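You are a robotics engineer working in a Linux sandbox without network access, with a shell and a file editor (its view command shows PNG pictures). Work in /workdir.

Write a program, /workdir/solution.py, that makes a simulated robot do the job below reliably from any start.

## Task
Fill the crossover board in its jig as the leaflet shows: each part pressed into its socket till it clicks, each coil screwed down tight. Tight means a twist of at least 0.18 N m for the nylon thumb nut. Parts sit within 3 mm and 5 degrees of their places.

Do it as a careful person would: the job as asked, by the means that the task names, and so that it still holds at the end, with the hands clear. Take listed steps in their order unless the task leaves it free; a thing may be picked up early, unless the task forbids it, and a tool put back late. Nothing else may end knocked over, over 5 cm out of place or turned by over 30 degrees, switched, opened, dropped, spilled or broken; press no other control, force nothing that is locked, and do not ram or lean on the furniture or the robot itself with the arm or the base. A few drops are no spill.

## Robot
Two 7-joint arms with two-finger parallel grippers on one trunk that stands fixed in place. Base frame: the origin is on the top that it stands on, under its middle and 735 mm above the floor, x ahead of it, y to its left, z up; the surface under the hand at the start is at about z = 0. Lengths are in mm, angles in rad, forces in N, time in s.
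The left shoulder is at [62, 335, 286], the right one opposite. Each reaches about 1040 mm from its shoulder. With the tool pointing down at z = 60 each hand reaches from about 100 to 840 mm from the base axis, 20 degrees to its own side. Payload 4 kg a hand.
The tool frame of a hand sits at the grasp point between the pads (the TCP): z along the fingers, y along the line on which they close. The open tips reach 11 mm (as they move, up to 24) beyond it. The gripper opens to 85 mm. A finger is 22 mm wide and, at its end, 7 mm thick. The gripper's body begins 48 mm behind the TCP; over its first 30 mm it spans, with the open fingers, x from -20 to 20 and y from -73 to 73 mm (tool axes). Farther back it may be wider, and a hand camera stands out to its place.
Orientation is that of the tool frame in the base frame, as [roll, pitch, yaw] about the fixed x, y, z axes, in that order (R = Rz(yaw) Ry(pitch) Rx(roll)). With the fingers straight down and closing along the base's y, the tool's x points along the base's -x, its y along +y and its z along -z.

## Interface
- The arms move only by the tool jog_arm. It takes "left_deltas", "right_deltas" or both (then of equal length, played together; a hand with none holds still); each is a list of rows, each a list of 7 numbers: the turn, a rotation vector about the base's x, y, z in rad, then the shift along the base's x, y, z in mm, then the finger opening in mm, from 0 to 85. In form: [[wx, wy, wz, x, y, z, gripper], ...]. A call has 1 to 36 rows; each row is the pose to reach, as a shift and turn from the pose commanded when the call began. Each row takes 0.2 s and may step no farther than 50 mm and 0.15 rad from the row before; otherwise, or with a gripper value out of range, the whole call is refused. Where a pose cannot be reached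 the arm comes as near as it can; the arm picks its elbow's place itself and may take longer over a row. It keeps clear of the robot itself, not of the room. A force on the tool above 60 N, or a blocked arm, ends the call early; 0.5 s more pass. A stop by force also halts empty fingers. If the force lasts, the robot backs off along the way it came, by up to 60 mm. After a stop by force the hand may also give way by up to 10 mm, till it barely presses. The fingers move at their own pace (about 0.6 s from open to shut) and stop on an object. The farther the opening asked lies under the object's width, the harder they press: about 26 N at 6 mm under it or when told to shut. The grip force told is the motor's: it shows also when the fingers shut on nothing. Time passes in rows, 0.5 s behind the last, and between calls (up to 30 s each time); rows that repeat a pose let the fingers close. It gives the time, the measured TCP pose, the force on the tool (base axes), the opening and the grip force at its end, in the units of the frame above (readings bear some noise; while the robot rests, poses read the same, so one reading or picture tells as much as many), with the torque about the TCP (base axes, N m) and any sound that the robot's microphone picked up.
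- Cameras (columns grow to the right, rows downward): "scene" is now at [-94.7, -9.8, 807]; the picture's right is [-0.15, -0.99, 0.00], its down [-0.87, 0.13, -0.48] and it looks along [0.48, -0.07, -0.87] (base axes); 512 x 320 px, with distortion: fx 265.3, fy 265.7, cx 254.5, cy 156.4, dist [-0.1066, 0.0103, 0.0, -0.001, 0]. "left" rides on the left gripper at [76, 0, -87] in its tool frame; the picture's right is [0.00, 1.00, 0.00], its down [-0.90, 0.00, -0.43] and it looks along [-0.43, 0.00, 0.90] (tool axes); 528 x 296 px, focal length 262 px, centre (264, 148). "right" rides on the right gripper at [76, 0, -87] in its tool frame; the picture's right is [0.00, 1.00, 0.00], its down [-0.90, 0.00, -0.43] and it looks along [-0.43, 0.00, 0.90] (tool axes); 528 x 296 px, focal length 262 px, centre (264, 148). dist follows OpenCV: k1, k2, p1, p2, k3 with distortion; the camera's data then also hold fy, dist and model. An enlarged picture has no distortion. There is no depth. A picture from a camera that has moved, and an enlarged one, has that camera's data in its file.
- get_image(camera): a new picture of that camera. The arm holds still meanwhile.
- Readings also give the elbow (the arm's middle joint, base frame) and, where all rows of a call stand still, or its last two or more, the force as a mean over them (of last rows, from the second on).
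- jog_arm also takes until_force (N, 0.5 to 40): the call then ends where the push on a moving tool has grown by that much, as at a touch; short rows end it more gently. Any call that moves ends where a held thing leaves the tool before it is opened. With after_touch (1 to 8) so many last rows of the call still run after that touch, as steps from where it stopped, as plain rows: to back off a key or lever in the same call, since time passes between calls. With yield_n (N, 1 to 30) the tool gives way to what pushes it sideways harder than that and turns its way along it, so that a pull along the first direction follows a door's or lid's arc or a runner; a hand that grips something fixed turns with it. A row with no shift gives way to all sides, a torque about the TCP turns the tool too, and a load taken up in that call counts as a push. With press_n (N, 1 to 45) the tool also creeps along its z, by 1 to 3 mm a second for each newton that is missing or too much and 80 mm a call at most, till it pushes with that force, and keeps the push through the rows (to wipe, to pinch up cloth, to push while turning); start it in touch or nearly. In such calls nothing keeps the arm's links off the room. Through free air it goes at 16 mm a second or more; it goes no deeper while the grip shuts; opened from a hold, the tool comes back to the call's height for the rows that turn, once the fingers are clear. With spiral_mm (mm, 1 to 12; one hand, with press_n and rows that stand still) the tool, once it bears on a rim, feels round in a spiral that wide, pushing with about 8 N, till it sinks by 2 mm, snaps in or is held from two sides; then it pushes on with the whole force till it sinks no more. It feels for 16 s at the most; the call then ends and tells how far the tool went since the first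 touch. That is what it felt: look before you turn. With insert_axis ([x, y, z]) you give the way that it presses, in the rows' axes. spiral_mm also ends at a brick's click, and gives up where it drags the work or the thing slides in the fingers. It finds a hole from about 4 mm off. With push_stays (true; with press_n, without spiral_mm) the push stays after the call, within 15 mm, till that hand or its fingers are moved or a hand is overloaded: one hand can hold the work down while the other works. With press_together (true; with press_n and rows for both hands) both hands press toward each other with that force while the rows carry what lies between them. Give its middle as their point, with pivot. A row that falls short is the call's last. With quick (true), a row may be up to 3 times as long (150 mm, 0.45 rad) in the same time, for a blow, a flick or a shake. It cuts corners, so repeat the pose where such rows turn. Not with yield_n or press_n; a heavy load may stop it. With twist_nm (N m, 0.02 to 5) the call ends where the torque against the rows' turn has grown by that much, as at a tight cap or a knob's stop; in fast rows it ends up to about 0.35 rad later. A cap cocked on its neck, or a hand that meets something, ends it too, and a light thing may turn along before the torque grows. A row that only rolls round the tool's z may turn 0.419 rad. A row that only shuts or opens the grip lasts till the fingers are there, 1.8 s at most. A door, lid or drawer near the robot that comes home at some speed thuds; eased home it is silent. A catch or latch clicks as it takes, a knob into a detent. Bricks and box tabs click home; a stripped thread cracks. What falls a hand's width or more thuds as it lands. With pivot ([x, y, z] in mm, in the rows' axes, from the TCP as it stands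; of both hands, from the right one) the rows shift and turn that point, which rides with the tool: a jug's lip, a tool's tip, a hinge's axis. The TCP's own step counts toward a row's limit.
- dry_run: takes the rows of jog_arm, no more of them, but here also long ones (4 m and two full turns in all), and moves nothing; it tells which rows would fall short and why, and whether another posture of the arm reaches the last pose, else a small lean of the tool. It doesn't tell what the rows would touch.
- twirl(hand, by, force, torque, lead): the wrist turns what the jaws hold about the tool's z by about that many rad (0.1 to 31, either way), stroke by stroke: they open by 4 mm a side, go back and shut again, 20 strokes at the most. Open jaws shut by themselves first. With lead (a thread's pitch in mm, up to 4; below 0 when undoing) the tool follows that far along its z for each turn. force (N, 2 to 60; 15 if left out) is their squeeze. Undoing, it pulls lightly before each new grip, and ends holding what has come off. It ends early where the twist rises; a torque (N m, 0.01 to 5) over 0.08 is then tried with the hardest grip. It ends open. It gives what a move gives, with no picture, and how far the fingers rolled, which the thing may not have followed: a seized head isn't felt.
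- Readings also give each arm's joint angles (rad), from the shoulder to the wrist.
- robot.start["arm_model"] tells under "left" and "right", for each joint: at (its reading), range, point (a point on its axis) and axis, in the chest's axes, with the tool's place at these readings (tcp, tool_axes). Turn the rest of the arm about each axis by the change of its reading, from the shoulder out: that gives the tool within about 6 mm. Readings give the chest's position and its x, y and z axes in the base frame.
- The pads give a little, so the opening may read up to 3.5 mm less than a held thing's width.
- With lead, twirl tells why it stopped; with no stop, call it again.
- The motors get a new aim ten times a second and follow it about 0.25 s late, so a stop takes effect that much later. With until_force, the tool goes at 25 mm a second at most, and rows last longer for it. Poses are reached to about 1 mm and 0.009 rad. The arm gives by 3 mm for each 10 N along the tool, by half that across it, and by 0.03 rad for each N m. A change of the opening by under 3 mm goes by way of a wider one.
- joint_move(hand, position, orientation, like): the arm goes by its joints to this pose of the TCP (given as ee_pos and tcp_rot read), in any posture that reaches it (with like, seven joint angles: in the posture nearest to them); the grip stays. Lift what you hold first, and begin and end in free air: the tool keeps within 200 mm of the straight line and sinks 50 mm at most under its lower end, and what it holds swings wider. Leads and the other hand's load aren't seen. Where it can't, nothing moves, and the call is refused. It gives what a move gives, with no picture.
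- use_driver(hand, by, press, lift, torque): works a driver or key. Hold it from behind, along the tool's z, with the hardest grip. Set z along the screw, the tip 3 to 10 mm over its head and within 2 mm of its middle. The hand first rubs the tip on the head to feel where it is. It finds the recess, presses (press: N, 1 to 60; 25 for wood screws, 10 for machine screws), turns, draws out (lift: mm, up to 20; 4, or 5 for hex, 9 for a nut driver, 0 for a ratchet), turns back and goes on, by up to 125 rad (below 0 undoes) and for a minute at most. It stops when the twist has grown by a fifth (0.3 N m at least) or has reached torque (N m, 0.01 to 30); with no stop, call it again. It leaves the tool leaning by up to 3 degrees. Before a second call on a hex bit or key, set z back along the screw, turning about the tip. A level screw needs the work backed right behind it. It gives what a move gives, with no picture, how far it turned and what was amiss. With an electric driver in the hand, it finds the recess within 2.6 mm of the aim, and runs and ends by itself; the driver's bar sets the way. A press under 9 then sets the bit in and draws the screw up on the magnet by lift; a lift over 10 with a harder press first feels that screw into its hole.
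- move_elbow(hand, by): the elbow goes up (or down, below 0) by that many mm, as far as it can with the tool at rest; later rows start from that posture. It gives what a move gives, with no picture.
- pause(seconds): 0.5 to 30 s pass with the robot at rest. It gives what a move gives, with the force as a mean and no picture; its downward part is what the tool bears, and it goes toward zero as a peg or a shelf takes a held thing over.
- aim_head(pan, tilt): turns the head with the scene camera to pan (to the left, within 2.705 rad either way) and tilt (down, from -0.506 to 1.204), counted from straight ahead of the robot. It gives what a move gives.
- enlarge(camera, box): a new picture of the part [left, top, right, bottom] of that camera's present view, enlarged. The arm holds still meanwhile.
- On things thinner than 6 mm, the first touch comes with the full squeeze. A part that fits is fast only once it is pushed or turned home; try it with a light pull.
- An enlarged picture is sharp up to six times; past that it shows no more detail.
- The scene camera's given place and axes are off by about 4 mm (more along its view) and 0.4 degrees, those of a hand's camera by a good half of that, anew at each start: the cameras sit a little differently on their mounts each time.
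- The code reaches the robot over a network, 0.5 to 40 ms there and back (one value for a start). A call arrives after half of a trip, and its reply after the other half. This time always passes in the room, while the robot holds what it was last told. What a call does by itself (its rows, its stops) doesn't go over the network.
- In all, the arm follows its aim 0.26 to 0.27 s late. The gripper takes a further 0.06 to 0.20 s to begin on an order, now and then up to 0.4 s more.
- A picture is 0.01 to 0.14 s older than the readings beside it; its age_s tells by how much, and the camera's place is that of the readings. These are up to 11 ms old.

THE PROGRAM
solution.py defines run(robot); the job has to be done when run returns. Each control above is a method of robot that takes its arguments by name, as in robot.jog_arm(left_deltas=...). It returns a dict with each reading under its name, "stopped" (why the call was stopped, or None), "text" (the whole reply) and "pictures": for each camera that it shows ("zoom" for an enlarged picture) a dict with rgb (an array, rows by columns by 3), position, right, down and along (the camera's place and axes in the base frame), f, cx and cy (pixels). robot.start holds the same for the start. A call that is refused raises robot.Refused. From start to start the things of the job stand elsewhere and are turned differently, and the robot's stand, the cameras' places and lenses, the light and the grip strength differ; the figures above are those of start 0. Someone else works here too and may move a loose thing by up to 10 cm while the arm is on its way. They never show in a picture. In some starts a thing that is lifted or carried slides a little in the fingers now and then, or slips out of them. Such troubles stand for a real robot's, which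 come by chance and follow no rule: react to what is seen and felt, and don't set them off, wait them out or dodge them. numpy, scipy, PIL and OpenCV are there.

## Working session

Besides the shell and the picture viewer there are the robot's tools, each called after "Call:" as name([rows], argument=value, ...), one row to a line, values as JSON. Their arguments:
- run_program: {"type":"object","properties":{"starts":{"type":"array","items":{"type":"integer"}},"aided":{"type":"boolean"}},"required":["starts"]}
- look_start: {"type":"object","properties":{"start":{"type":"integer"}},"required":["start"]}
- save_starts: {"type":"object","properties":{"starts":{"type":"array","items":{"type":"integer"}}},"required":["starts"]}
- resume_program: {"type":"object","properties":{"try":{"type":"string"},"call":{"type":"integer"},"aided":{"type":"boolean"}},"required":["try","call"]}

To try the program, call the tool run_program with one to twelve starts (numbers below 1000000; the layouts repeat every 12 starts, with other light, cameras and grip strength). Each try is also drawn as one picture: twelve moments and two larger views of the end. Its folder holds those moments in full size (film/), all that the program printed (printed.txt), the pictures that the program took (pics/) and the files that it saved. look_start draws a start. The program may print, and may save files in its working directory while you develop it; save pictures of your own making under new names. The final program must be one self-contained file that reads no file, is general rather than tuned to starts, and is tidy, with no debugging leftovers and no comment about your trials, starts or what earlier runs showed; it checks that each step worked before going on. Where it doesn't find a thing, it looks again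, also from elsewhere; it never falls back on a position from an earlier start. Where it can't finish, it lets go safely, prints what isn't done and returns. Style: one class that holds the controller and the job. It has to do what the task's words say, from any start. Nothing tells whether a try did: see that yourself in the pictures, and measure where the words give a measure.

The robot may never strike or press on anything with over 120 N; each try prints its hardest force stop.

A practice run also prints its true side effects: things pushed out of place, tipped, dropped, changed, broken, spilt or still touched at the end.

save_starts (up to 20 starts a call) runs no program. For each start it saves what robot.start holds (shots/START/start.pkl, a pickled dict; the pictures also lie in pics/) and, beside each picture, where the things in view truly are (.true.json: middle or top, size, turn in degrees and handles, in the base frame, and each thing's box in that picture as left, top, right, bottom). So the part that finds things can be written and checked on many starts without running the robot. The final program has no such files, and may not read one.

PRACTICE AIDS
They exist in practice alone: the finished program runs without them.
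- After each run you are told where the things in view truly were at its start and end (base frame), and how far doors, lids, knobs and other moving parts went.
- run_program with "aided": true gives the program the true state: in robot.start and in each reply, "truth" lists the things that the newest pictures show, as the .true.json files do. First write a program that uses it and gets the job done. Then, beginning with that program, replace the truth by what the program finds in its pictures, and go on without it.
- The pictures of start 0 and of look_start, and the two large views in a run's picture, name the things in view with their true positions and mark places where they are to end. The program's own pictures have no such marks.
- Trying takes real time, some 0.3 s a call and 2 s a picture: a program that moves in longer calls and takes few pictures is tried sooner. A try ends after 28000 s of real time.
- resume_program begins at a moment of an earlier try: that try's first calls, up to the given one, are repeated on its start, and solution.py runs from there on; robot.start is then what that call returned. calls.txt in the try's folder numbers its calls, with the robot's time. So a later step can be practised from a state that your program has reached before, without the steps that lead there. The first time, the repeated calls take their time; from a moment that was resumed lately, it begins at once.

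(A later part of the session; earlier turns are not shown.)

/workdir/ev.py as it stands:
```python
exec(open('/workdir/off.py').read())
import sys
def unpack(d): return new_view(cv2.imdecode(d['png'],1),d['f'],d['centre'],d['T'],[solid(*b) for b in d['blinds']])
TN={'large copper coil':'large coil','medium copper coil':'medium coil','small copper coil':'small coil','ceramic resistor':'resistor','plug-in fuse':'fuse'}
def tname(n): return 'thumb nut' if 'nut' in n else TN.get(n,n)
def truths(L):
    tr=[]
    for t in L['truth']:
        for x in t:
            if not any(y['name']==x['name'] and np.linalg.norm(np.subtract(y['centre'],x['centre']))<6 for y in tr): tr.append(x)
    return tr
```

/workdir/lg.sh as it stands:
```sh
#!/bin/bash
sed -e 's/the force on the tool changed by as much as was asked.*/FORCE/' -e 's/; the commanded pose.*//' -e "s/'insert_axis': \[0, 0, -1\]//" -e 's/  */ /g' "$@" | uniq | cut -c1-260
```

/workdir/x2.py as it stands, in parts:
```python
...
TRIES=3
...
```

Call:
run_program(starts=[24,25,26,27,28,29,30,31,32,33], aided=true)

```text
start 24: the program ran to its end; ended at 2124 s after 1144 calls; force stops 0; side effects: none; picture: runs/015_start24/film.png
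truly, at the start (base frame, mm): large copper coil middle [388.0, 143.0, 12.0], turned 136.0 degrees; medium copper coil middle [460.0, 303.0, 10.0], turned 170.0 degrees; small copper coil middle [428.0, 71.0, 9.0], turned 0.0 degrees; blue capacitor middle [144.0, -213.0, 10.0], turned -98.0 degrees; ceramic resistor middle [225.0, 277.0, 6.0], turned 73.0 degrees; yellow capacitor middle [202.0, -271.0, 9.0], turned 84.0 degrees; ceramic resistor middle [155.0, -81.0, 6.0], turned -53.0 degrees; ceramic resistor middle [151.0, -323.0, 6.0], turned 168.0 degrees; yellow capacitor middle [189.0, 143.0, 9.0], turned 177.0 degrees; blue capacitor middle [291.0, -328.0, 15.0], turned -87.0 degrees; green terminal block middle [424.0, -450.0, 7.0], turned 1.0 degrees; red capacitor middle [387.0, 299.0, 6.0], turned -113.0 degrees; plug-in fuse middle [190.0, -187.0, 5.0], turned 54.0 degrees; grey terminal block middle [468.0, -132.0, 7.0], turned -78.0 degrees; red capacitor middle [456.0, 193.0, 6.0], turned 89.0 degrees; grey terminal block middle [221.0, -105.0, 7.0], turned 95.0 degrees
truly, at the end (base frame, mm): large copper coil middle [372.0, -83.0, 26.0], turned 107.0 degrees; medium copper coil middle [372.0, -171.0, 24.0], turned 114.0 degrees; small copper coil middle [372.0, -256.0, 22.0], turned -24.0 degrees; blue capacitor middle [315.0, -57.0, 35.0], turned 90.0 degrees; ceramic resistor middle [315.0, -94.0, 26.0], turned -90.0 degrees; yellow capacitor middle [315.0, -246.0, 32.0], turned -90.0 degrees; ceramic resistor middle [315.0, -170.0, 26.0], turned -90.0 degrees; ceramic resistor middle [315.0, -208.0, 26.0], turned -90.0 degrees; yellow capacitor middle [315.0, -132.0, 32.0], turned 90.0 degrees; blue capacitor middle [293.0, -329.0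, 15.0], turned -90.0 degrees; green terminal block middle [267.0, -60.0, 26.0], turned -90.0 degrees; red capacitor middle [267.0, -237.0, 28.0], turned 90.0 degrees; plug-in fuse middle [267.0, -148.0, 26.0], turned -90.0 degrees; grey terminal block middle [267.0, -192.0, 26.0], turned -90.0 degrees; red capacitor middle [267.0, -105.0, 28.0], turned 90.0 degrees; grey terminal block middle [267.0, -280.0, 26.0], turned 89.0 degrees
Trouble at 1225 s: jog_arm was refused: row 5 steps farther than a row can; nothing moved.
Trouble at 1289 s: the yellow capacitor slipped out of the left hand.
Trouble at 1502 s: the blue capacitor isn't where it was.
Trouble at 1564 s: the blue capacitor isn't where it was.
Trouble at 1620 s: the blue capacitor isn't where it was.
Trouble at 1796 s: the green terminal block slipped out of the left hand.
Not done: the blue capacitor at [   0. -114.] on the board.
sim 2123.6 real 3409 cpu 386 MB 329

start 25: the program ran to its end; ended at 2246 s after 1197 calls; force stops 0; side effects: none; picture: runs/015_start25/film.png
truly, at the start (base frame, mm): large copper coil middle [436.0, 75.0, 12.0], turned 71.0 degrees; medium copper coil middle [375.0, 171.0, 10.0], turned 57.0 degrees; small copper coil middle [357.0, 271.0, 9.0], turned 52.0 degrees; blue capacitor middle [582.0, 54.0, 10.0], turned -11.0 degrees; ceramic resistor middle [190.0, -138.0, 6.0], turned -19.0 degrees; yellow capacitor middle [431.0, -575.0, 9.0], turned -1.0 degrees; ceramic resistor middle [233.0, 1.0, 6.0], turned -106.0 degrees; ceramic resistor middle [458.0, -224.0, 6.0], turned -145.0 degrees; yellow capacitor middle [131.0, -6.0, 9.0], turned -129.0 degrees; blue capacitor middle [291.0, -334.0, 10.0], turned 68.0 degrees; red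 capacitor middle [137.0, -180.0, 6.0], turned 172.0 degrees; plug-in fuse middle [328.0, -347.0, 5.0], turned -161.0 degrees; grey terminal block middle [33.0, -454.0, 7.0], turned 0.0 degrees; red capacitor middle [154.0, 60.0, 6.0], turned 19.0 degrees; grey terminal block middle [462.0, 165.0, 7.0], turned -146.0 degrees; nylon thumb nut middle [463.0, -138.0, 7.0], turned -149.0 degrees
truly, at the end (base frame, mm): large copper coil middle [373.0, -83.0, 26.0], turned 41.0 degrees; medium copper coil middle [373.0, -171.0, 24.0], turned 35.0 degrees; small copper coil middle [373.0, -256.0, 22.0], turned 7.0 degrees; blue capacitor middle [316.0, -56.0, 35.0], turned -90.0 degrees; ceramic resistor middle [315.0, -170.0, 26.0], turned 90.0 degrees; yellow capacitor middle [315.0, -246.0, 32.0], turned 90.0 degrees; ceramic resistor middle [315.0, -208.0, 26.0], turned -90.0 degrees; ceramic resistor middle [316.0, -94.0, 26.0], turned -90.0 degrees; yellow capacitor middle [315.0, -132.0, 32.0], turned 90.0 degrees; blue capacitor middle [315.0, -284.0, 35.0], turned 90.0 degrees; green terminal block middle [267.0, -60.0, 26.0], turned 90.0 degrees; red capacitor middle [267.0, -237.0, 28.0], turned 90.0 degrees; plug-in fuse middle [267.0, -149.0, 26.0], turned -90.0 degrees; grey terminal block middle [267.0, -192.0, 26.0], turned 90.0 degrees; red capacitor middle [267.0, -105.0, 28.0], turned 90.0 degrees; grey terminal block middle [267.0, -280.0, 26.0], turned 90.0 degrees
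Trouble at 434 s: jog_arm was refused: row 1 steps farther than a row can; nothing moved.
Trouble at 1205 s: the yellow capacitor has slid too far for a handover.
Trouble at 2097 s: the right hand finds no free way.
sim 2246.1 real 3438 cpu 333 MB 308

start 26: the program ran to its end; ended at 2415 s after 1307 calls; force stops 0; side effects: none; picture: runs/015_start26/film.png
truly, at the start (base frame, mm): large copper coil middle [105.0, 79.0, 12.0], turned -168.0 degrees; medium copper coil middle [296.0, 390.0, 10.0], turned -34.0 degrees; small copper coil middle [452.0, -211.0, 9.0], turned 0.0 degrees; blue capacitor middle [150.0, 230.0, 10.0], turned -112.0 degrees; ceramic resistor middle [446.0, -10.0, 6.0], turned 125.0 degrees; yellow capacitor middle [436.0, -272.0, 12.0], turned -12.0 degrees; ceramic resistor middle [189.0, 288.0, 6.0], turned -16.0 degrees; ceramic resistor middle [373.0, -427.0, 6.0], turned 180.0 degrees; yellow capacitor middle [464.0, 75.0, 9.0], turned -114.0 degrees; green terminal block middle [486.0, -476.0, 7.0], turned -85.0 degrees; red capacitor middle [463.0, 145.0, 6.0], turned 118.0 degrees; grey terminal block middle [153.0, -78.0, 7.0], turned -45.0 degrees; red capacitor middle [408.0, 160.0, 6.0], turned -17.0 degrees; grey terminal block middle [479.0, 239.0, 7.0], turned -121.0 degrees; nylon thumb nut middle [445.0, -400.0, 7.0], turned 47.0 degrees; nylon thumb nut middle [462.0, -350.0, 7.0], turned 131.0 degrees
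truly, at the end (base frame, mm): large copper coil middle [372.0, -33.0, 26.0], turned 148.0 degrees; medium copper coil middle [372.0, -120.0, 24.0], turned -111.0 degrees; small copper coil middle [372.0, -206.0, 22.0], turned 13.0 degrees; blue capacitor middle [315.0, -6.0, 35.0], turned -90.0 degrees; ceramic resistor middle [315.0, -158.0, 26.0], turned -90.0 degrees; yellow capacitor middle [315.0, -196.0, 32.0], turned -90.0 degrees; ceramic resistor middle [314.0, -120.0, 26.0], turned -90.0 degrees; ceramic resistor middle [315.0, -44.0, 26.0], turned -90.0 degrees; yellow capacitor middle [315.0, -82.0, 32.0], turned 90.0 degrees; blue capacitor middle [315.0, -234.0, 35.0], turned -90.0 degrees; green terminal block middle [267.0, -10.0, 26.0], turned -90.0 degrees; red capacitor middle [267.0, -55.0, 28.0], turned 90.0 degrees; grey terminal block middle [267.0, -230.0, 26.0], turned 90.0 degrees; red capacitor middle [267.0, -187.0, 28.0], turned 90.0 degrees; grey terminal block middle [410.0, 178.0, 7.0], turned -120.0 degrees; nylon thumb nut middle [372.0, -32.0, 45.0], turned -72.0 degrees
Trouble at 330 s: the thumb nut slipped out of the right hand.
Trouble at 1815 s: the left hand met something 3 mm before its grip.
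solution.py:2037: RuntimeWarning: invalid value encountered in arccos
  T=t.T; name=t.name; log(f"  {self.now['time']:.0f} #{Dbg.n} pick {name} {g.hand} {t.place.round()} c{g.cost:.1f} tilt{np.degrees(np.arccos(-(T@g.T)[2,2])):.0f} play{(g.opening-g.width)/2:.0f} {'XYZ'[np.abs(g.T[:3,1]).argmax()]} grip{g.T[:3,3]} z{g.T[:3,2]}")
Trouble at 2222 s: the right hand met something 2 mm before its grip.
Trouble at 2272 s: the left hand met something 2 mm before its grip.
Trouble at 2327 s: the grey terminal block isn't where it was.
Not done: the grey terminal block at [-48. -22.] on the board.
sim 2415.0 real 3651 cpu 365 MB 353

start 27: the program ran to its end; ended at 138 s after 98 calls; force stops 0; side effects: none; picture: runs/015_start27/film.png
truly, at the start (base frame, mm): large copper coil middle [91.0, -60.0, 12.0], turned 2.0 degrees; medium copper coil middle [-20.0, 125.0, 10.0], turned -125.0 degrees; small copper coil middle [360.0, 108.0, 9.0], turned -26.0 degrees; blue capacitor middle [440.0, 144.0, 10.0], turned -145.0 degrees; ceramic resistor middle [124.0, -160.0, 6.0], turned -70.0 degrees; yellow capacitor middle [147.0, -283.0, 9.0], turned -176.0 degrees; ceramic resistor middle [331.0, 339.0, 6.0], turned 116.0 degrees; ceramic resistor middle [310.0, -609.0, 6.0], turned 69.0 degrees; yellow capacitor middle [261.0, 127.0, 9.0], turned 115.0 degrees; blue capacitor middle [350.0, -352.0, 10.0], turned 166.0 degrees; green terminal block middle [368.0, -487.0, 7.0], turned -80.0 degrees; red capacitor middle [389.0, -103.0, 6.0], turned 149.0 degrees; plug-in fuse middle [446.0, -542.0, 5.0], turned -149.0 degrees; grey terminal block middle [104.0, -194.0, 7.0], turned -118.0 degrees; red capacitor middle [385.0, 169.0, 6.0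], turned 178.0 degrees; grey terminal block middle [324.0, 243.0, 7.0], turned 111.0 degrees
truly, at the end (base frame, mm): large copper coil middle [322.0, -81.0, 26.0], turned 30.0 degrees; medium copper coil middle [-20.0, 125.0, 10.0], turned -125.0 degrees; small copper coil middle [360.0, 108.0, 9.0], turned -26.0 degrees; blue capacitor middle [440.0, 144.0, 10.0], turned -145.0 degrees; ceramic resistor middle [124.0, -160.0, 6.0], turned -70.0 degrees; yellow capacitor middle [147.0, -283.0, 9.0], turned -176.0 degrees; ceramic resistor middle [331.0, 339.0, 6.0], turned 116.0 degrees; ceramic resistor middle [310.0, -609.0, 6.0], turned 69.0 degrees; yellow capacitor middle [261.0, 127.0, 9.0], turned 115.0 degrees; blue capacitor middle [350.0, -352.0, 10.0], turned 166.0 degrees; green terminal block middle [368.0, -487.0, 7.0], turned -80.0 degrees; red capacitor middle [389.0, -103.0, 6.0], turned 149.0 degrees; plug-in fuse middle [446.0, -542.0, 5.0], turned -149.0 degrees; grey terminal block middle [104.0, -194.0, 7.0], turned -118.0 degrees; red capacitor middle [385.0, 169.0, 6.0], turned 178.0 degrees; grey terminal block middle [324.0, 243.0, 7.0], turned 111.0 degrees
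 s: the left hand finds no free way.
Trouble at 138 s: the left hand finds no free way.
Trouble at 138 s: the left hand finds no free way.
Trouble at 138 s: the left hand finds no free way.
Trouble at 138 s: the left hand finds no free way.
Trouble at 138 s: the left hand finds no free way.
Trouble at 138 s: the left hand finds no free way.
Trouble at 138 s: the left hand finds no free way.
Trouble at 138 s: the left hand finds no free way.
Trouble at 138 s: the left hand finds no free way.
Trouble at 138 s: the left hand finds no free way.
Trouble at 138 s: the left hand finds no free way.
Trouble at 138 s: the left hand finds no free way.
Trouble at 138 s: the left hand finds no free way.
Trouble at 138 s: the left hand finds no free way.
Trouble at 138 s: the left hand finds no free way.
Trouble at 138 s: the left hand finds no free way.
Trouble at 138 s: the left hand finds no free way.
Trouble at 138 s: the left hand finds no free way.
Trouble at 138 s: the left hand finds no free way.
Trouble at 138 s: the left hand finds no free way.
Trouble at 138 s: the left hand finds no free way.
Trouble at 138 s: the left hand finds no free way.
Trouble at 138 s: the left hand finds no free way.
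Trouble at 138 s: the left hand finds no free way.
Trouble at 138 s: the left hand finds no free way.
Trouble at 138 s: the left hand finds no free way.
Trouble at 138 s: the left hand finds no free way.
Trouble at 138 s: the left hand finds no free way.
Not done: the medium coil at [57.  0.] on the board.
Not done: the small coil at [ 57. -85.] on the board.
Not done: the thumb nut at [57. 88.] on the board.
Not done: the thumb nut at [57.  0.] on the board.
Not done: the thumb nut at [ 57. -85.] on the board.
Not done: the resistor at [ 0. 76.] on the board.
Not done: the resistor at [0. 0.] on the board.
Not done: the resistor at [  0. -38.] on the board.
Not done: the red capacitor at [-48.  66.] on the board.
Not done: the red capacitor at [-48. -66.] on the board.
Not done: the yellow capacitor at [ 0. 38.] on the board.
Not done: the yellow capacitor at [  0. -76.] on the board.
Not done: the blue capacitor at [  0. 114.] on the board.
Not done: the blue capacitor at [   0. -114.] on the board.
Not done: the fuse at [-48.  22.] on the board.
Not done: the green terminal block at [-48. 110.] on the board.
Not done: the grey terminal block at [-48. -22.] on the board.
Not done: the grey terminal block at [ -48. -110.] on the board.
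sim 138.1 real 294 cpu 69 MB 304

start 28: the program ran to its end; ended at 1814 s after 1007 calls; force stops 0; side effects: none; picture: runs/015_start28/film.png
truly, at the start (base frame, mm): large copper coil middle [412.0, 164.0, 12.0], turned -30.0 degrees; medium copper coil middle [433.0, 272.0, 10.0], turned 43.0 degrees; small copper coil middle [47.0, 134.0, 9.0], turned -78.0 degrees; blue capacitor middle [310.0, 343.0, 10.0], turned -8.0 degrees; ceramic resistor middle [73.0, 196.0, 6.0], turned -114.0 degrees; yellow capacitor middle [285.0, -541.0, 9.0], turned -116.0 degrees; ceramic resistor middle [424.0, 67.0, 6.0], turned -23.0 degrees; yellow capacitor middle [437.0, 4.0, 12.0], turned 175.0 degrees; blue capacitor middle [316.0, -592.0, 10.0], turned -76.0 degrees; green terminal block middle [302.0, -283.0, 7.0], turned -104.0 degrees; red capacitor middle [459.0, 55.0, 6.0], turned -105.0 degrees; plug-in fuse middle [183.0, -208.0, 5.0], turned -129.0 degrees; grey terminal block middle [467.0, -66.0, 7.0], turned 127.0 degrees; red capacitor middle [276.0, 287.0, 10.0], turned -179.0 degrees; grey terminal block middle [436.0, 377.0, 7.0], turned 37.0 degrees; nylon thumb nut middle [144.0, -204.0, 7.0], turned -40.0 degrees
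truly, at the end (base frame, mm): large copper coil middle [372.0, -31.0, 26.0], turned -41.0 degrees; medium copper coil middle [371.0, -121.0, 24.0], turned -7.0 degrees; small copper coil middle [372.0, -205.0, 22.0], turned -155.0 degrees; blue capacitor middle [315.0, -234.0, 35.0], turned 90.0 degrees; ceramic resistor middle [315.0, -44.0, 26.0], turned -90.0 degrees; yellow capacitor middle [315.0, -196.0, 32.0], turned -90.0 degrees; ceramic resistor middle [315.0, -120.0, 26.0], turned -90.0 degrees; ceramic resistor middle [315.0, -158.0, 26.0], turned 90.0 degrees; yellow capacitor middle [315.0, -82.0, 32.0], turned 90.0 degrees; blue capacitor middle [316.0, -6.0, 35.0], turned -90.0 degrees; green terminal block middle [267.0, -10.0, 26.0], turned 90.0 degrees; red capacitor middle [267.0, -54.0, 28.0], turned 90.0 degrees; plug-in fuse middle [267.0, -98.0, 26.0], turned 90.0 degrees; grey terminal block middle [267.0, -142.0, 26.0], turned 90.0 degrees; red capacitor middle [267.0, -186.0, 28.0], turned 90.0 degrees; grey terminal block middle [267.0, -230.0, 26.0], turned -90.0 degrees
Trouble at 300 s: jog_arm was refused: row 2 steps farther than a row can; nothing moved.
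sim 1814.5 real 2751 cpu 210 MB 309

start 29: the program ran to its end; ended at 2084 s after 1141 calls; force stops 0; side effects: none; picture: runs/015_start29/film.png
truly, at the start (base frame, mm): large copper coil middle [303.0, 315.0, 12.0], turned -35.0 degrees; medium copper coil middle [399.0, 332.0, 10.0], turned -74.0 degrees; small copper coil middle [414.0, 39.0, 9.0], turned -125.0 degrees; blue capacitor middle [444.0, -149.0, 10.0], turned 99.0 degrees; ceramic resistor middle [141.0, -79.0, 6.0], turned 118.0 degrees; yellow capacitor middle [454.0, -434.0, 9.0], turned -49.0 degrees; ceramic resistor middle [475.0, 227.0, 6.0], turned -80.0 degrees; yellow capacitor middle [149.0, -160.0, 15.0], turned 112.0 degrees; blue capacitor middle [43.0, -495.0, 10.0], turned 134.0 degrees; green terminal block middle [382.0, -338.0, 7.0], turned 137.0 degrees; red capacitor middle [184.0, -175.0, 6.0], turned -146.0 degrees; plug-in fuse middle [406.0, -551.0, 5.0], turned -166.0 degrees; grey terminal block middle [203.0, -256.0, 7.0], turned 87.0 degrees; red capacitor middle [70.0, 44.0, 6.0], turned -34.0 degrees; grey terminal block middle [441.0, 118.0, 7.0], turned 22.0 degrees; nylon thumb nut middle [430.0, -497.0, 7.0], turned -96.0 degrees
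truly, at the end (base frame, mm): large copper coil middle [373.0, -82.0, 26.0], turned -81.0 degrees; medium copper coil middle [372.0, -170.0, 24.0], turned -152.0 degrees; small copper coil middle [372.0, -256.0, 22.0], turned -145.0 degrees; blue capacitor middle [315.0, -284.0, 35.0], turned -90.0 degrees; ceramic resistor middle [315.0, -94.0, 26.0], turned 90.0 degrees; yellow capacitor middle [315.0, -246.0, 32.0], turned 90.0 degrees; ceramic resistor middle [315.0, -170.0, 26.0], turned 90.0 degrees; ceramic resistor middle [315.0, -208.0, 26.0], turned 90.0 degrees; yellow capacitor middle [315.0, -132.0, 32.0], turned 90.0 degrees; blue capacitor middle [316.0, -56.0, 35.0], turned 90.0 degrees; green terminal block middle [267.0, -60.0, 26.0], turned 90.0 degrees; red capacitor middle [267.0, -104.0, 28.0], turned 90.0 degrees; grey terminal block middle [267.0, -192.0, 26.0], turned 90.0 degrees; red capacitor middle [267.0, -236.0, 28.0], turned 90.0 degrees; grey terminal block middle [267.0, -280.0, 26.0], turned -90.0 degrees; nylon thumb nut middle [372.0, -255.0, 38.0], turned 133.0 degrees
Trouble at 100 s: the large coil isn't where it was.
Trouble at 107 s: jog_arm was refused: row 11 steps farther than a row can; nothing moved.
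Trouble at 1367 s: the yellow capacitor isn't where it was.
sim 2083.6 real 3167 cpu 276 MB 329

start 30: the program ran to its end; ended at 1961 s after 1104 calls; force stops 0; side effects: none; picture: runs/015_start30/film.png
truly, at the start (base frame, mm): large copper coil middle [430.0, 61.0, 12.0], turned -155.0 degrees; medium copper coil middle [448.0, 223.0, 10.0], turned 140.0 degrees; small copper coil middle [161.0, -137.0, 9.0], turned -36.0 degrees; blue capacitor middle [351.0, 287.0, 10.0], turned 11.0 degrees; ceramic resistor middle [75.0, 125.0, 6.0], turned -46.0 degrees; yellow capacitor middle [462.0, -430.0, 9.0], turned 127.0 degrees; ceramic resistor middle [392.0, 145.0, 6.0], turned 174.0 degrees; ceramic resistor middle [441.0, -257.0, 6.0], turned 73.0 degrees; yellow capacitor middle [148.0, 236.0, 9.0], turned -110.0 degrees; blue capacitor middle [365.0, -392.0, 10.0], turned -75.0 degrees; green terminal block middle [164.0, -221.0, 7.0], turned -114.0 degrees; red capacitor middle [277.0, 7.0, 6.0], turned 178.0 degrees; plug-in fuse middle [373.0, -489.0, 5.0], turned -103.0 degrees; red capacitor middle [431.0, 133.0, 6.0], turned -107.0 degrees; grey terminal block middle [388.0, 217.0, 7.0], turned -49.0 degrees; nylon thumb nut middle [445.0, -301.0, 7.0], turned -169.0 degrees
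truly, at the end (base frame, mm): large copper coil middle [371.0, -81.0, 26.0], turned -169.0 degrees; medium copper coil middle [371.0, -170.0, 24.0], turned 78.0 degrees; small copper coil middle [372.0, -255.0, 22.0], turned -23.0 degrees; blue capacitor middle [315.0, -284.0, 35.0], turned -90.0 degrees; ceramic resistor middle [314.0, -170.0, 26.0], turned 90.0 degrees; yellow capacitor middle [315.0, -132.0, 32.0], turned 90.0 degrees; ceramic resistor middle [314.0, -94.0, 26.0], turned 90.0 degrees; ceramic resistor middle [315.0, -208.0, 26.0], turned -90.0 degrees; yellow capacitor middle [315.0, -246.0, 32.0], turned 90.0 degrees; blue capacitor middle [315.0, -56.0, 35.0], turned 90.0 degrees; green terminal block middle [266.0, -60.0, 26.0], turned 90.0 degrees; red capacitor middle [267.0, -104.0, 28.0], turned -90.0 degrees; plug-in fuse middle [267.0, -148.0, 26.0], turned 90.0 degrees; grey terminal block middle [267.0, -280.0, 26.0], turned -90.0 degrees; red capacitor middle [267.0, -236.0, 28.0], turned -90.0 degrees; grey terminal block middle [267.0, -192.0, 26.0], turned -90.0 degrees
Trouble at 142 s: the medium coil isn't where it was.
Trouble at 925 s: the red capacitor slipped out of the right hand.
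Trouble at 932 s: jog_arm was refused: row 18 steps farther than a row can; nothing moved.
Trouble at 1434 s: the blue capacitor doesn't click in.
Trouble at 1539 s: the blue capacitor doesn't click in.
sim 1960.6 real 3121 cpu 230 MB 337

start 31: the program ran to its end; ended at 1899 s after 1023 calls; force stops 0; side effects: none; picture: runs/015_start31/film.png
truly, at the start (base frame, mm): large copper coil middle [439.0, 63.0, 12.0], turned -152.0 degrees; medium copper coil middle [49.0, 104.0, 10.0], turned 100.0 degrees; small copper coil middle [435.0, 243.0, 9.0], turned 171.0 degrees; blue capacitor middle [119.0, 76.0, 10.0], turned -127.0 degrees; ceramic resistor middle [456.0, -35.0, 6.0], turned -109.0 degrees; yellow capacitor middle [98.0, -224.0, 9.0], turned 144.0 degrees; ceramic resistor middle [434.0, 357.0, 6.0], turned 72.0 degrees; ceramic resistor middle [387.0, -461.0, 6.0], turned 134.0 degrees; yellow capacitor middle [376.0, 231.0, 9.0], turned -178.0 degrees; green terminal block middle [408.0, -517.0, 7.0], turned 37.0 degrees; red capacitor middle [329.0, 273.0, 6.0], turned -62.0 degrees; plug-in fuse middle [468.0, -351.0, 5.0], turned -101.0 degrees; grey terminal block middle [212.0, -281.0, 7.0], turned 66.0 degrees; red capacitor middle [146.0, -50.0, 6.0], turned -69.0 degrees; grey terminal block middle [311.0, 302.0, 7.0], turned 25.0 degrees; nylon thumb nut middle [191.0, -140.0, 7.0], turned 78.0 degrees
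truly, at the end (base frame, mm): large copper coil middle [372.0, -82.0, 26.0], turned -177.0 degrees; medium copper coil middle [372.0, -170.0, 24.0], turned 38.0 degrees; small copper coil middle [373.0, -255.0, 22.0], turned 127.0 degrees; blue capacitor middle [315.0, -284.0, 35.0], turned -90.0 degrees; ceramic resistor middle [315.0, -170.0, 26.0], turned 90.0 degrees; yellow capacitor middle [315.0, -246.0, 32.0], turned -90.0 degrees; ceramic resistor middle [315.0, -94.0, 26.0], turned 90.0 degrees; ceramic resistor middle [315.0, -208.0, 26.0], turned 90.0 degrees; yellow capacitor middle [315.0, -132.0, 32.0], turned -90.0 degrees; blue capacitor middle [315.0, -56.0, 35.0], turned 90.0 degrees; green terminal block middle [267.0, -61.0, 26.0], turned 90.0 degrees; red capacitor middle [267.0, -105.0, 28.0], turned 90.0 degrees; plug-in fuse middle [267.0, -149.0, 26.0], turned -90.0 degrees; grey terminal block middle [267.0, -193.0, 26.0], turned 90.0 degrees; red capacitor middle [267.0, -237.0, 28.0], turned 90.0 degrees; grey terminal block middle [267.0, -281.0, 26.0], turned 90.0 degrees
sim 1899.4 real 2800 cpu 213 MB 327

start 32: the program ran to its end; ended at 1822 s after 998 calls; force stops 0; side effects: none; picture: runs/015_start32/film.png
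truly, at the start (base frame, mm): large copper coil middle [434.0, 188.0, 12.0], turned -111.0 degrees; medium copper coil middle [94.0, -42.0, 10.0], turned -81.0 degrees; small copper coil middle [453.0, -36.0, 9.0], turned -158.0 degrees; blue capacitor middle [86.0, 80.0, 10.0], turned 71.0 degrees; ceramic resistor middle [264.0, 283.0, 6.0], turned 11.0 degrees; yellow capacitor middle [437.0, -272.0, 9.0], turned 18.0 degrees; ceramic resistor middle [138.0, 6.0, 6.0], turned -39.0 degrees; yellow capacitor middle [161.0, 228.0, 9.0], turned 17.0 degrees; blue capacitor middle [451.0, -415.0, 10.0], turned 84.0 degrees; green terminal block middle [400.0, -550.0, 7.0], turned 170.0 degrees; red capacitor middle [356.0, 209.0, 6.0], turned 169.0 degrees; grey terminal block middle [431.0, -542.0, 7.0], turned 47.0 degrees; red capacitor middle [434.0, 39.0, 6.0], turned -14.0 degrees; grey terminal block middle [193.0, -85.0, 7.0], turned -147.0 degrees; nylon thumb nut middle [165.0, -321.0, 7.0], turned 178.0 degrees; nylon thumb nut middle [477.0, -575.0, 7.0], turned -71.0 degrees
truly, at the end (base frame, mm): large copper coil middle [372.0, -82.0, 26.0], turned -113.0 degrees; medium copper coil middle [372.0, -171.0, 24.0], turned -73.0 degrees; small copper coil middle [372.0, -256.0, 22.0], turned 177.0 degrees; blue capacitor middle [315.0, -56.0, 35.0], turned 90.0 degrees; ceramic resistor middle [315.0, -170.0, 26.0], turned -90.0 degrees; yellow capacitor middle [315.0, -132.0, 32.0], turned 90.0 degrees; ceramic resistor middle [315.0, -94.0, 26.0], turned -90.0 degrees; ceramic resistor middle [315.0, -208.0, 26.0], turned -90.0 degrees; yellow capacitor middle [36.0, 206.0, 9.0], turned 99.0 degrees; blue capacitor middle [316.0, -285.0,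 35.0], turned -90.0 degrees; green terminal block middle [267.0, -60.0, 26.0], turned 90.0 degrees; red capacitor middle [267.0, -105.0, 28.0], turned 90.0 degrees; grey terminal block middle [267.0, -192.0, 26.0], turned 90.0 degrees; red capacitor middle [267.0, -237.0, 28.0], turned 90.0 degrees; grey terminal block middle [132.0, -6.0, 11.0], turned 73.0 degrees; nylon thumb nut middle [372.0, -170.0, 41.0], turned -160.0 degrees
Trouble at 1225 s: the yellow capacitor isn't where it was.
Trouble at 1276 s: the yellow capacitor slipped out of the left hand.
Trouble at 1276 s: the left hand was stopped: stopped in row 1 (left hand): the held thing left the tool; the commanded pose is now the measured one.
Trouble at 1783 s: the grey terminal block slipped out of the right hand.
Trouble at 1791 s: the right hand finds no free way.
Trouble at 1809 s: the right hand finds no free way.
Not done: the yellow capacitor at [  0. -76.] on the board.
Not done: the grey terminal block at [ -48. -110.] on the board.
sim 1821.7 real 2720 cpu 222 MB 304

start 33: the program ran to its end; ended at 1935 s after 1048 calls; force stops 0; side effects: none; picture: runs/015_start33/film.png
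truly, at the start (base frame, mm): large copper coil middle [381.0, 238.0, 12.0], turned 131.0 degrees; medium copper coil middle [17.0, 155.0, 10.0], turned 143.0 degrees; small copper coil middle [399.0, -239.0, 9.0], turned -27.0 degrees; blue capacitor middle [163.0, 230.0, 10.0], turned 92.0 degrees; ceramic resistor middle [153.0, -39.0, 6.0], turned 140.0 degrees; yellow capacitor middle [96.0, -270.0, 9.0], turned -86.0 degrees; ceramic resistor middle [358.0, -31.0, 6.0], turned -12.0 degrees; yellow capacitor middle [124.0, 78.0, 9.0], turned -155.0 degrees; blue capacitor middle [303.0, -496.0, 10.0], turned 138.0 degrees; green terminal block middle [442.0, -586.0, 7.0], turned 112.0 degrees; red capacitor middle [365.0, 118.0, 6.0], turned -169.0 degrees; plug-in fuse middle [396.0, -307.0, 5.0], turned -38.0 degrees; grey terminal block middle [311.0, -600.0, 7.0], turned -77.0 degrees; red capacitor middle [152.0, -116.0, 6.0], turned -176.0 degrees; grey terminal block middle [327.0, -35.0, 7.0], turned -93.0 degrees; nylon thumb nut middle [68.0, -565.0, 7.0], turned -123.0 degrees
truly, at the end (base frame, mm): large copper coil middle [322.0, -132.0, 26.0], turned 128.0 degrees; medium copper coil middle [322.0, -220.0, 24.0], turned 79.0 degrees; small copper coil middle [322.0, -305.0, 22.0], turned -31.0 degrees; blue capacitor middle [265.0, -107.0, 35.0], turned 90.0 degrees; ceramic resistor middle [265.0, -144.0, 26.0], turned -90.0 degrees; yellow capacitor middle [265.0, -182.0, 32.0], turned -90.0 degrees; ceramic resistor middle [265.0, -220.0, 26.0], turned 90.0 degrees; ceramic resistor middle [265.0, -258.0, 26.0], turned 90.0 degrees; yellow capacitor middle [265.0, -297.0, 32.0], turned 90.0 degrees; blue capacitor middle [265.0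, -334.0, 35.0], turned -90.0 degrees; green terminal block middle [217.0, -110.0, 26.0], turned 90.0 degrees; red capacitor middle [217.0, -287.0, 28.0], turned 90.0 degrees; grey terminal block middle [217.0, -330.0, 26.0], turned 90.0 degrees; red capacitor middle [217.0, -155.0, 28.0], turned 90.0 degrees; grey terminal block middle [217.0, -242.0, 26.0], turned -90.0 degrees; nylon thumb nut middle [322.0, -306.0, 38.0], turned 85.0 degrees
Trouble at 1216 s: the yellow capacitor caught on something.
sim 1935.4 real 3011 cpu 216 MB 309
```

```bash
cd /workdir
grep -h "terminal" runs/015_start24/log.txt | cut -c1-230 | head -40; ls runs/015_start24/film runs/015_start24/pics | head -30
```

```text
  239 examine green [ 423. -446.   10.] [0] ['green terminal block q0.63 s76 c0.94 w121 [ 424.4 -447.6    7. ] up[ 0.  1. -0.]']
  510 examine white [ 465. -133.   10.] [0] ['grey terminal block q0.58 s74 c0.70 w127 [ 470.4 -132.1    7. ] up[-0.  1. -0.]']
1741 #922 real2791 INSTALL green terminal block [267. -60.  29.]
  1741 #922 pick green terminal block right [ 424. -448.    7.] c2.8 tilt12 play5 X grip[  0.    20.14 -16.55] z[ 0.   -0.98  0.21]
    held green terminal block q0.58 s45 c0.97 w77 2 vs prior (tool) [-0.38  0.04 -0.38] [ 0.05 -2.13 -0.21] ERR[-0.06 -0.88 -0.47]
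    held green terminal block q0.61 s64 c0.84 w105 3 vs prior (tool) [-0.22 -0.08 -0.07] [ 0.01 -0.38  0.05] ERR[ 0.04 -0.41  0.63]
>> Trouble at 1796 s: the green terminal block slipped out of the left hand.
1808 #968 real2886 INSTALL green terminal block [267. -60.  29.]
  1814 examine green [290.   2.  10.] [0] ['green terminal block q0.62 s79 c0.93 w127 [289.2   0.9   7. ] up[-0.  1. -0.]']
  1830 #986 pick green terminal block right [289.   1.   7.] c4.1 tilt0 play3 X grip[  0.    22.99 -13.5 ] z[-0. -1.  0.]
    held green terminal block q0.69 s53 c0.88 w78 2 vs prior (tool) [ 0.03 -0.04 -0.02] [-0.1   2.73 -0.09] ERR[-0.66 -0.13 -0.37]
    held green terminal block q0.66 s34 c0.79 w51 3 vs prior (tool) [-0.12  0.01 -0.72] [-0.09  0.4   0.04] ERR[ 0.17  0.69 -0.44]
1906 #1029 real3094 INSTALL grey terminal block [ 267. -192.   29.]
  1906 #1029 pick grey terminal block right [ 470. -132.    7.] c3.7 tilt12 play5 X grip[  0.    20.15 -16.55] z[-0.   -0.98  0.21]
    held grey terminal block q0.33 s27 c0.02 w81 2 vs prior (tool) [-2.79  0.01  1.44] [-0.06 -1.36 -0.09] ERR[ 0.48 -0.56  0.7 ]
    held grey terminal block q0.48 s42 c0.48 w89 3 vs prior (tool) [-0.13  0.    0.27] [ 0.01 -0.08 -0.02] ERR[0.5  0.01 0.68]
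1988 #1073 real3219 INSTALL grey terminal block [ 267. -280.   29.]
  2005 examine grey [ 221. -102.   10.] [0] ['grey terminal block q0.56 s69 c0.62 w124 [ 223.9 -104.2    7. ] up[-0.  1.  0.]']
  2040 #1099 pick grey terminal block right [ 224. -104.    7.] c3.8 tilt0 play5 X grip[ -0.    18.38 -12.  ] z[ 0. -1. -0.]
    held grey terminal block q0.36 s27 c0.00 w76 2 vs prior (tool) [ 0.28  0.04 -0.33] [0.13 1.32 0.04] ERR[ 0.26  0.16 -0.39]
    held grey terminal block q0.46 s30 c0.43 w66 3 vs prior (tool) [ 0.22  0.02 -0.34] [-0.05 -0.13  0.05] ERR[ 0.72  0.25 -0.39]
runs/015_start24/film:
00_0s.png
01_65s.png
02_107s.png
03_181s.png
04_266s.png
05_454s.png
06_670s.png
07_1029s.png
08_1202s.png
09_1491s.png
10_1749s.png
11_2124s.png

runs/015_start24/pics:
000_left.json
000_left.png
000_right.json
000_right.png
000_scene.json
000_scene.png
008_zoom.json
008_zoom.png
009_zoom.json
009_zoom.png
010_zoom.json
010_zoom.png
011_zoom.json
011_zoom.png
012_zoom.json
```

View /workdir/runs/015_start30/film.png

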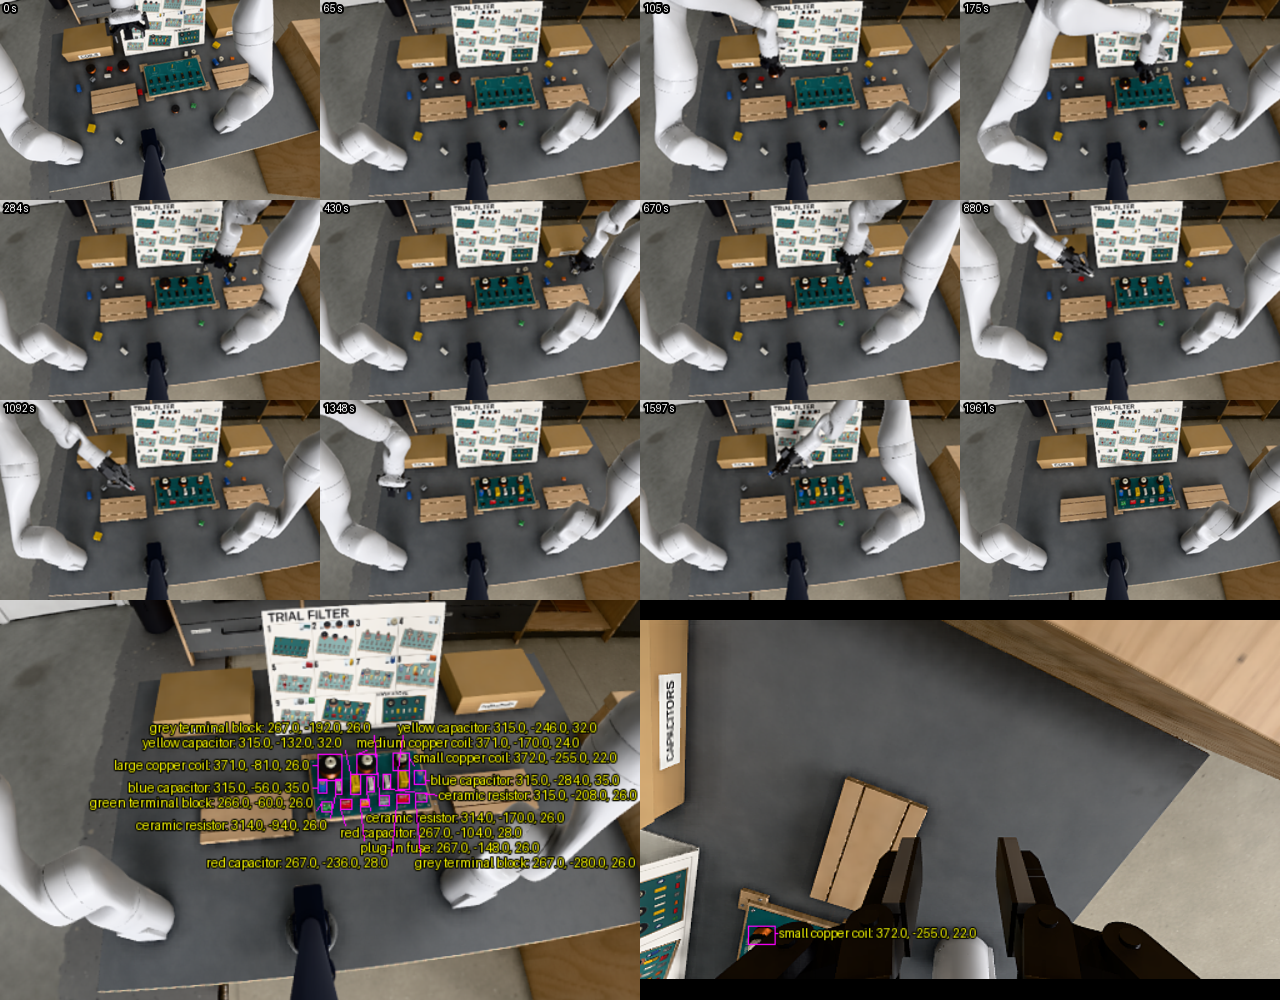

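```bash
cd /workdir && cat sh.py; cd runs/015_start24; ls d17*pkl d18* d19* d20* d21*; cd ../..; grep -h "examine.*terminal" runs/015_start*/log.txt | sed 's/.*up\[/up[/' | tr -d '-' | sort | uniq -c; grep -h "examine.*terminal" runs/015_start*/log.txt | grep -c "up\[.. *-1"
```

```text
# python sh.py cols size files... : draw dumps (green = fit, blue = prior)
exec(open('/workdir/ev.py').read())
cols,size=int(sys.argv[1]),int(sys.argv[2]); ims=[]
def big2(name,Ts,v,size,mm):
    T=Ts[0]; c=project(v,T[:3,3]); s=size/(2*mm*pixels_per_mm(v,T[:3,3])); M=np.array([[s,0,size/2-s*c[0]],[0,s,size/2-s*c[1]]])
    w=Record(**vars(v)); w.rgb=cv2.warpAffine(v.rgb,M,(size,size),flags=cv2.INTER_CUBIC); w.f=v.f*s; w.centre=v.centre*s+M[:,2]
    im=w.rgb[:,:,::-1].copy()
    for T,col in list(zip(Ts,((0,255,0),(255,80,0))))[::-1]:
        if name:
            o=outline(name,T,w,w.blinds)
            for p,k in zip(o.pixels,o.weight):
                if k>0: cv2.circle(im,(int(round(p[0]*8)),int(round(p[1]*8))),9,col,-1,cv2.LINE_AA,3)
    return im
if __name__=='__main__':
  for f in sys.argv[3:]:
    d=pickle.load(open(f,'rb'))
    if 'fits' in d: d['name'],d['T']=(d['fits'][0]['name'],d['fits'][0]['T']) if d['fits'] else (None,pose(d['spot']['place']))
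    for v in d['views']:
        ims.append(label(big2(d['name'],[d[k] for k in('T','prior') if k in d],unpack(v),size,KINDS[d['name']].half.max()*1.25+10 if d['name'] else 35),f.split('start')[-1][:-4]))
  tile(ims,cols)
d1706.8_held.pkl
d1719.2_held.pkl
d1728.3_hover.pkl
d1741.4_seat.pkl
d1773.4_held.pkl
d1787.1_held.pkl
d1820.9_exam.pkl
d1829.7_exam.pkl
d1872.0_held.pkl
d1885.2_held.pkl
d1895.1_hover.pkl
d1905.8_seat.pkl
d1951.0_held.pkl
d1965.4_held.pkl
d1976.9_hover.pkl
d1988.2_seat.pkl
d2016.3_exam.pkl
d2025.9_exam.pkl
d2039.8_exam.pkl
d2081.1_held.pkl
d2094.2_held.pkl
d2104.8_hover.pkl
d2115.6_seat.pkl
     10 up[ 0.  1. 0.]']
      8 up[0.  1.  0.]']
     11 up[0.  1. 0.]']
      9 up[0. 1. 0.]']
0
```

```bash
cd /workdir && python3 sh.py 5 280 runs/015_start24/{d1872.0_held,d1885.2_held,d1951.0_held,d1965.4_held,d2081.1_held,d2094.2_held}.pkl
```

```text
(no output)
```

View /workdir/my/a.png

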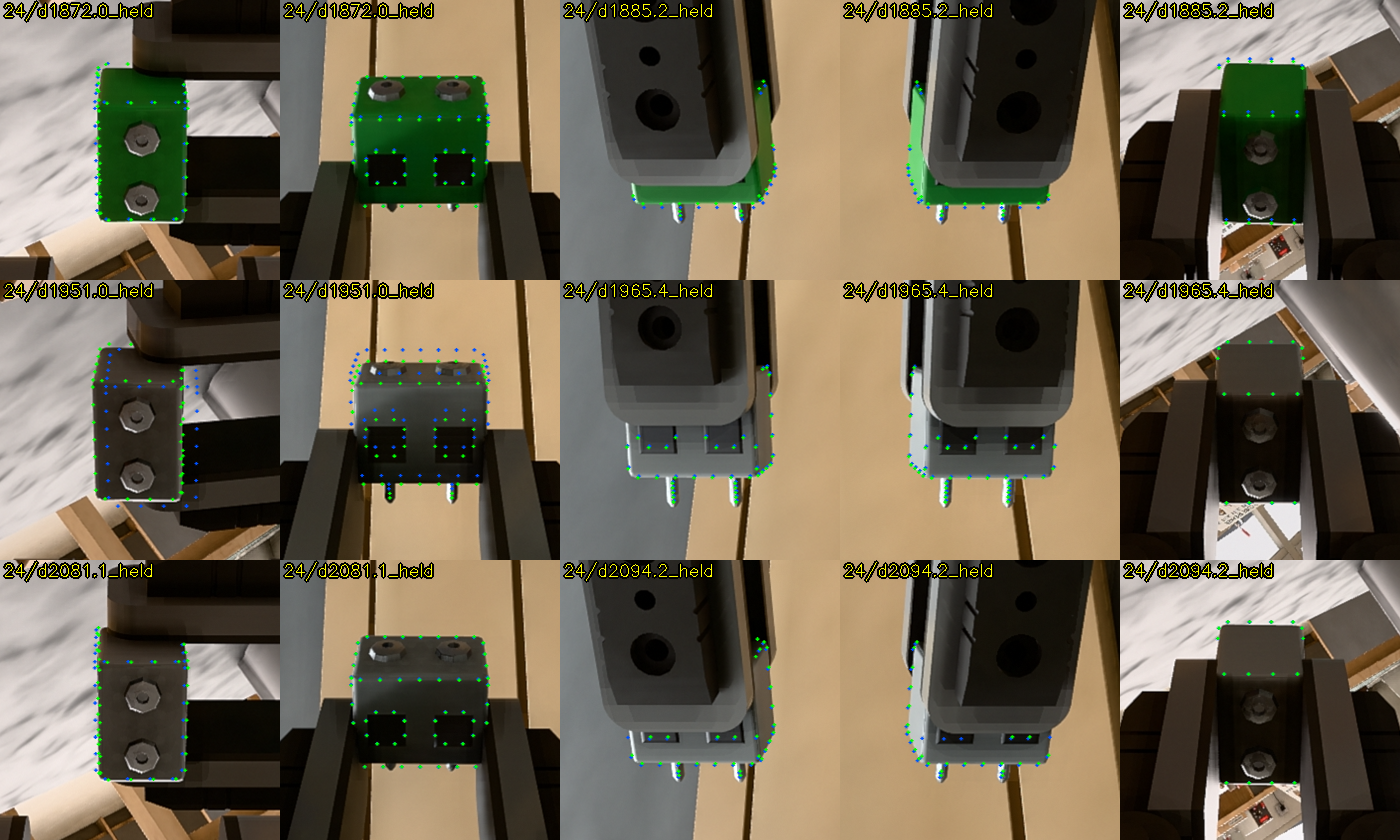

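```bash
cd /workdir && for s in 24 25 28 29 30; do grep -B5 "was refused" runs/015_start$s/log.txt | bash lg.sh | cut -c1-200; echo; done; head -5 runs/015_start28/calls.txt | cut -c1-300
```

```text
 stands_out 0.342396527461311 ERR[ 0.01 0.07 -0.07]
1190 #607 real1912 INSTALL yellow capacitor [ 315. -246. 35.]
 1206 examine yellow [ 205. -276. 10.] [0] []
 1225 scan [ 194. -576. 10.] []
 ['install', 'fetch', 'find', 'survey', 'scan', 'scan', 'travel', 'travel', 'follow', 'jog', 'call', 'call']
>> Trouble at 1225 s: jog_arm was refused: row 5 steps farther than a row can; nothing moved.

 held thumb nut q0.38 s21 c0.04 w56 1 vs prior (tool) [-0.13 0.01 0.22] [-0. 0.82 -0.33] 
 434 #234 jog_arm left {'until_force': 4} F[1.1, 0.0, 0.1] p[368.2, -176.4, 65.5] op24.0 ["stopped in row 10 (left hand): FORCE
 height d[0.22 0.16 5.53] r[ 0.06 -0.19 0.13] [1.1, 0.0, 0.1]
 ['install', 'mount_nut', 'run_nut_down', 'jog', 'call', 'call']
>> Trouble at 434 s: jog_arm was refused: row 1 steps farther than a row can; nothing moved.

 held thumb nut q0.38 s22 c0.73 w57 1 vs prior (tool) [-6.82 -0.01 4.44] [ 0.17 -5.13 7.8 ] 
 300 #196 jog_arm right {'until_force': 4} F[1.5, -0.3, -0.1] p[367.6, -29.3, 69.5] op23.3 ["stopped in row 13 (right hand): FORCE
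 height d[ 0.72 -0.99 0.6 ] r[-0.09 -0.45 -0.31] [1.5, -0.3, -0.1]
 ['install', 'mount_nut', 'run_nut_down', 'jog', 'call', 'call']
>> Trouble at 300 s: jog_arm was refused: row 2 steps farther than a row can; nothing moved.

70 #62 real100 INSTALL large coil [372. -82. 26.]
 80 examine coil [303. 321. 20.] [0] ['large coil q0.64 s77 c1.00 w119 [303.1 315. 12. ] up[-0. 0. 1.]']
 80 #70 pick large coil right [303. 315. 12.] c0.3 tilt0 play5 X grip[0. 0. 9.06] z[-0. -0. -1.]
 ['install', 'fetch', 'pick_up', 'pick_up']
>> Trouble at 100 s: the large coil isn't where it was.
>> Trouble at 107 s: jog_arm was refused: row 11 steps farther than a row can; nothing moved.

 896 #452 pick red capacitor right [434. 132. 6.] c0.2 tilt0 play5 X grip[ 0. 19.61 -0. ] z[ 0. -1. 0.]
 in right d[-0.03 -0.99 -0.07] r[-0.21 -0.11 -0.03]
 closed right 26.0 26.2 30.6 [-0.5, -0.4, 0.0]
 ['install', 'plug_in', 'hand_over', 'travel', 'travel', 'follow', 'jog', 'call', 'call']
>> Trouble at 925 s: the red capacitor slipped out of the right hand.
>> Trouble at 932 s: jog_arm was refused: row 18 steps farther than a row can; nothing moved.

1 0.0 s dry_run
2 7.8 s jog_arm
3 7.8 s dry_run
4 15.5 s jog_arm
5 16.6 s aim_head
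```

```bash
cd /workdir && ls runs/015_start*/way*; grep -B12 -m1 "free way" runs/015_start27/log.txt | bash lg.sh;  grep -B8 -A4 -m1 "free way" runs/015_start25/log.txt | bash lg.sh; grep -B8 -A12 -m1 "free way" runs/015_start32/log.txt | bash lg.sh
```

```text
runs/015_start25/way2097.pkl
runs/015_start27/way0138.pkl
runs/015_start32/way1791.pkl
runs/015_start32/way1809.pkl
 85 #70 pick large coil left [ 91. -60. 12.] c0.2 tilt12 play5 X grip[-0. -2.32 10.93] z[-0. 0.21 -0.98]
 in left d[-0.5 -0.21 0.43] r[ 0.01 -0.03 -0.1 ]
 closed left 55.8 54.9 31.1 [-0.2, 0.9, 2.5]
 held large coil q0.62 s33 c0.95 w54 1 vs prior (tool) [0.11 0.06 0.02] [ 0.14 -0.18 0.51] ERR[-0.15 0.35 0.35]
 128 #89 jog_arm left {'until_force': 4} F[-0.2, 0.3, -2.8] p[323.5, -82.9, 37.4] op54.9 ["stopped in row 25 (left hand): FORCE
 height d[0.72 0.43 0.06] r[ 0.11 -0.12 0.12] [-0.2, 0.3, -2.8]
 stands_out 0.3326766301694022 ERR[ 0.09 -1.01 -0.22]
130 #92 real186 INSTALL medium coil [ 322. -170. 24.]
 138 examine coil [-15. 124. 20.] [0] ['medium coil q0.58 s69 c0.96 w120 [-19.6 124.7 10. ] up[-0. -0. 1.]']
 138 #98 pick medium coil right [-20. 125. 10.] c0.3 tilt12 play5 X grip[-0.02 0.06 14.72] z[ 0.05 -0.2 -0.98]
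 ['install', 'fetch', 'pick_up', 'pick_up', 'park', 'travel', 'travel']
>> Trouble at 138 s: the left hand finds no free way.
 2078 #1110 jog_arm left {'until_force': 4} F[1.1, 0.0, 0.6] p[267.4, -192.9, 54.1] op14.0 ['heard: snap', "stopped in row 11 (left hand): FORCE
 height d[-0.05 -0.53 -0.11] r[-0.34 -0.03 0.08] [1.1, 0.0, 0.6]
 2080 #1111 jog_arm left {'press_n': 16, } F[-0.6, 5.9, 17.3] p[267.2, -193.0, 54.0] op14.0 []
 stands_out -0.48351191177782127 ERR[0.02 0.02 0.33]
2082 #1114 real3228 INSTALL grey terminal block [ 267. -280. 29.]
 2097 examine grey [ 507. -416. 10.] [0] []
 ['install', 'fetch', 'find', 'examine', 'look', 'travel', 'travel']
>> Trouble at 2097 s: the right hand finds no free way.
2097 #1123 real3249 INSTALL grey terminal block [ 267. -280. 29.]
 2112 examine white [455. 163. 10.] [0] ['grey terminal block q0.57 s73 c0.78 w128 [460.4 167.1 7. ] up[-0. 1. -0.]']
 2112 #1131 pick grey terminal block left [460. 167. 7.] c2.1 tilt36 play5 X grip[ 0. 20.27 11.01] z[-0. -0.81 -0.59]
 in left d[ 0.1 -0.58 0.3 ] r[ 0.16 0.02 -0.22]
 in right d[-0.26 -0.1 0.51] r[ 0.02 -0.32 0. ]
 closed right 21.0 21.0 26.4 [-0.6, 0.3, 0.1]
 ['install', 'plug_in', 'hand_over', 'travel', 'travel', 'follow', 'jog', 'call', 'call']
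>> Trouble at 1783 s: the grey terminal block slipped out of the right hand.
 1786 scan [156. -55. 0.] [('coil', [338.0, -263.0]), ('grey', [138.0, -1.0]), ('grey', [295.0, -51.0]), ('grey', [-10.0, 76.0])]
1786 #978 real2674 INSTALL grey terminal block [ 267. -280. 29.]
 1791 examine grey [138. -1. 10.] [0] []
 ['install', 'fetch', 'find', 'examine', 'look', 'travel', 'travel']
>> Trouble at 1791 s: the right hand finds no free way.
1791 #984 real2686 INSTALL grey terminal block [ 267. -280. 29.]
 1800 examine grey [295. -51. 10.] [13.8, 20.8] []
 1809 examine grey [-10. 76. 10.] [0] []
 ['install', 'fetch', 'find', 'examine', 'look', 'travel', 'travel']
>> Trouble at 1809 s: the right hand finds no free way.
>> Not done: the yellow capacitor at [ 0. -76.] on the board.
>> Not done: the grey terminal block at [ -48. -110.] on the board.
{'dry_run': [182, 179, 0], 'jog_arm': [582, 1862, 1703], 'aim_head': [2, 2, 2], 'enlarge': [218, 182, 0], 'move_elbow': [11, 24, 22], 'twirl': [3, 176, 95]}
>> sim 1821.7 real 2720 cpu 222 MB 304
```

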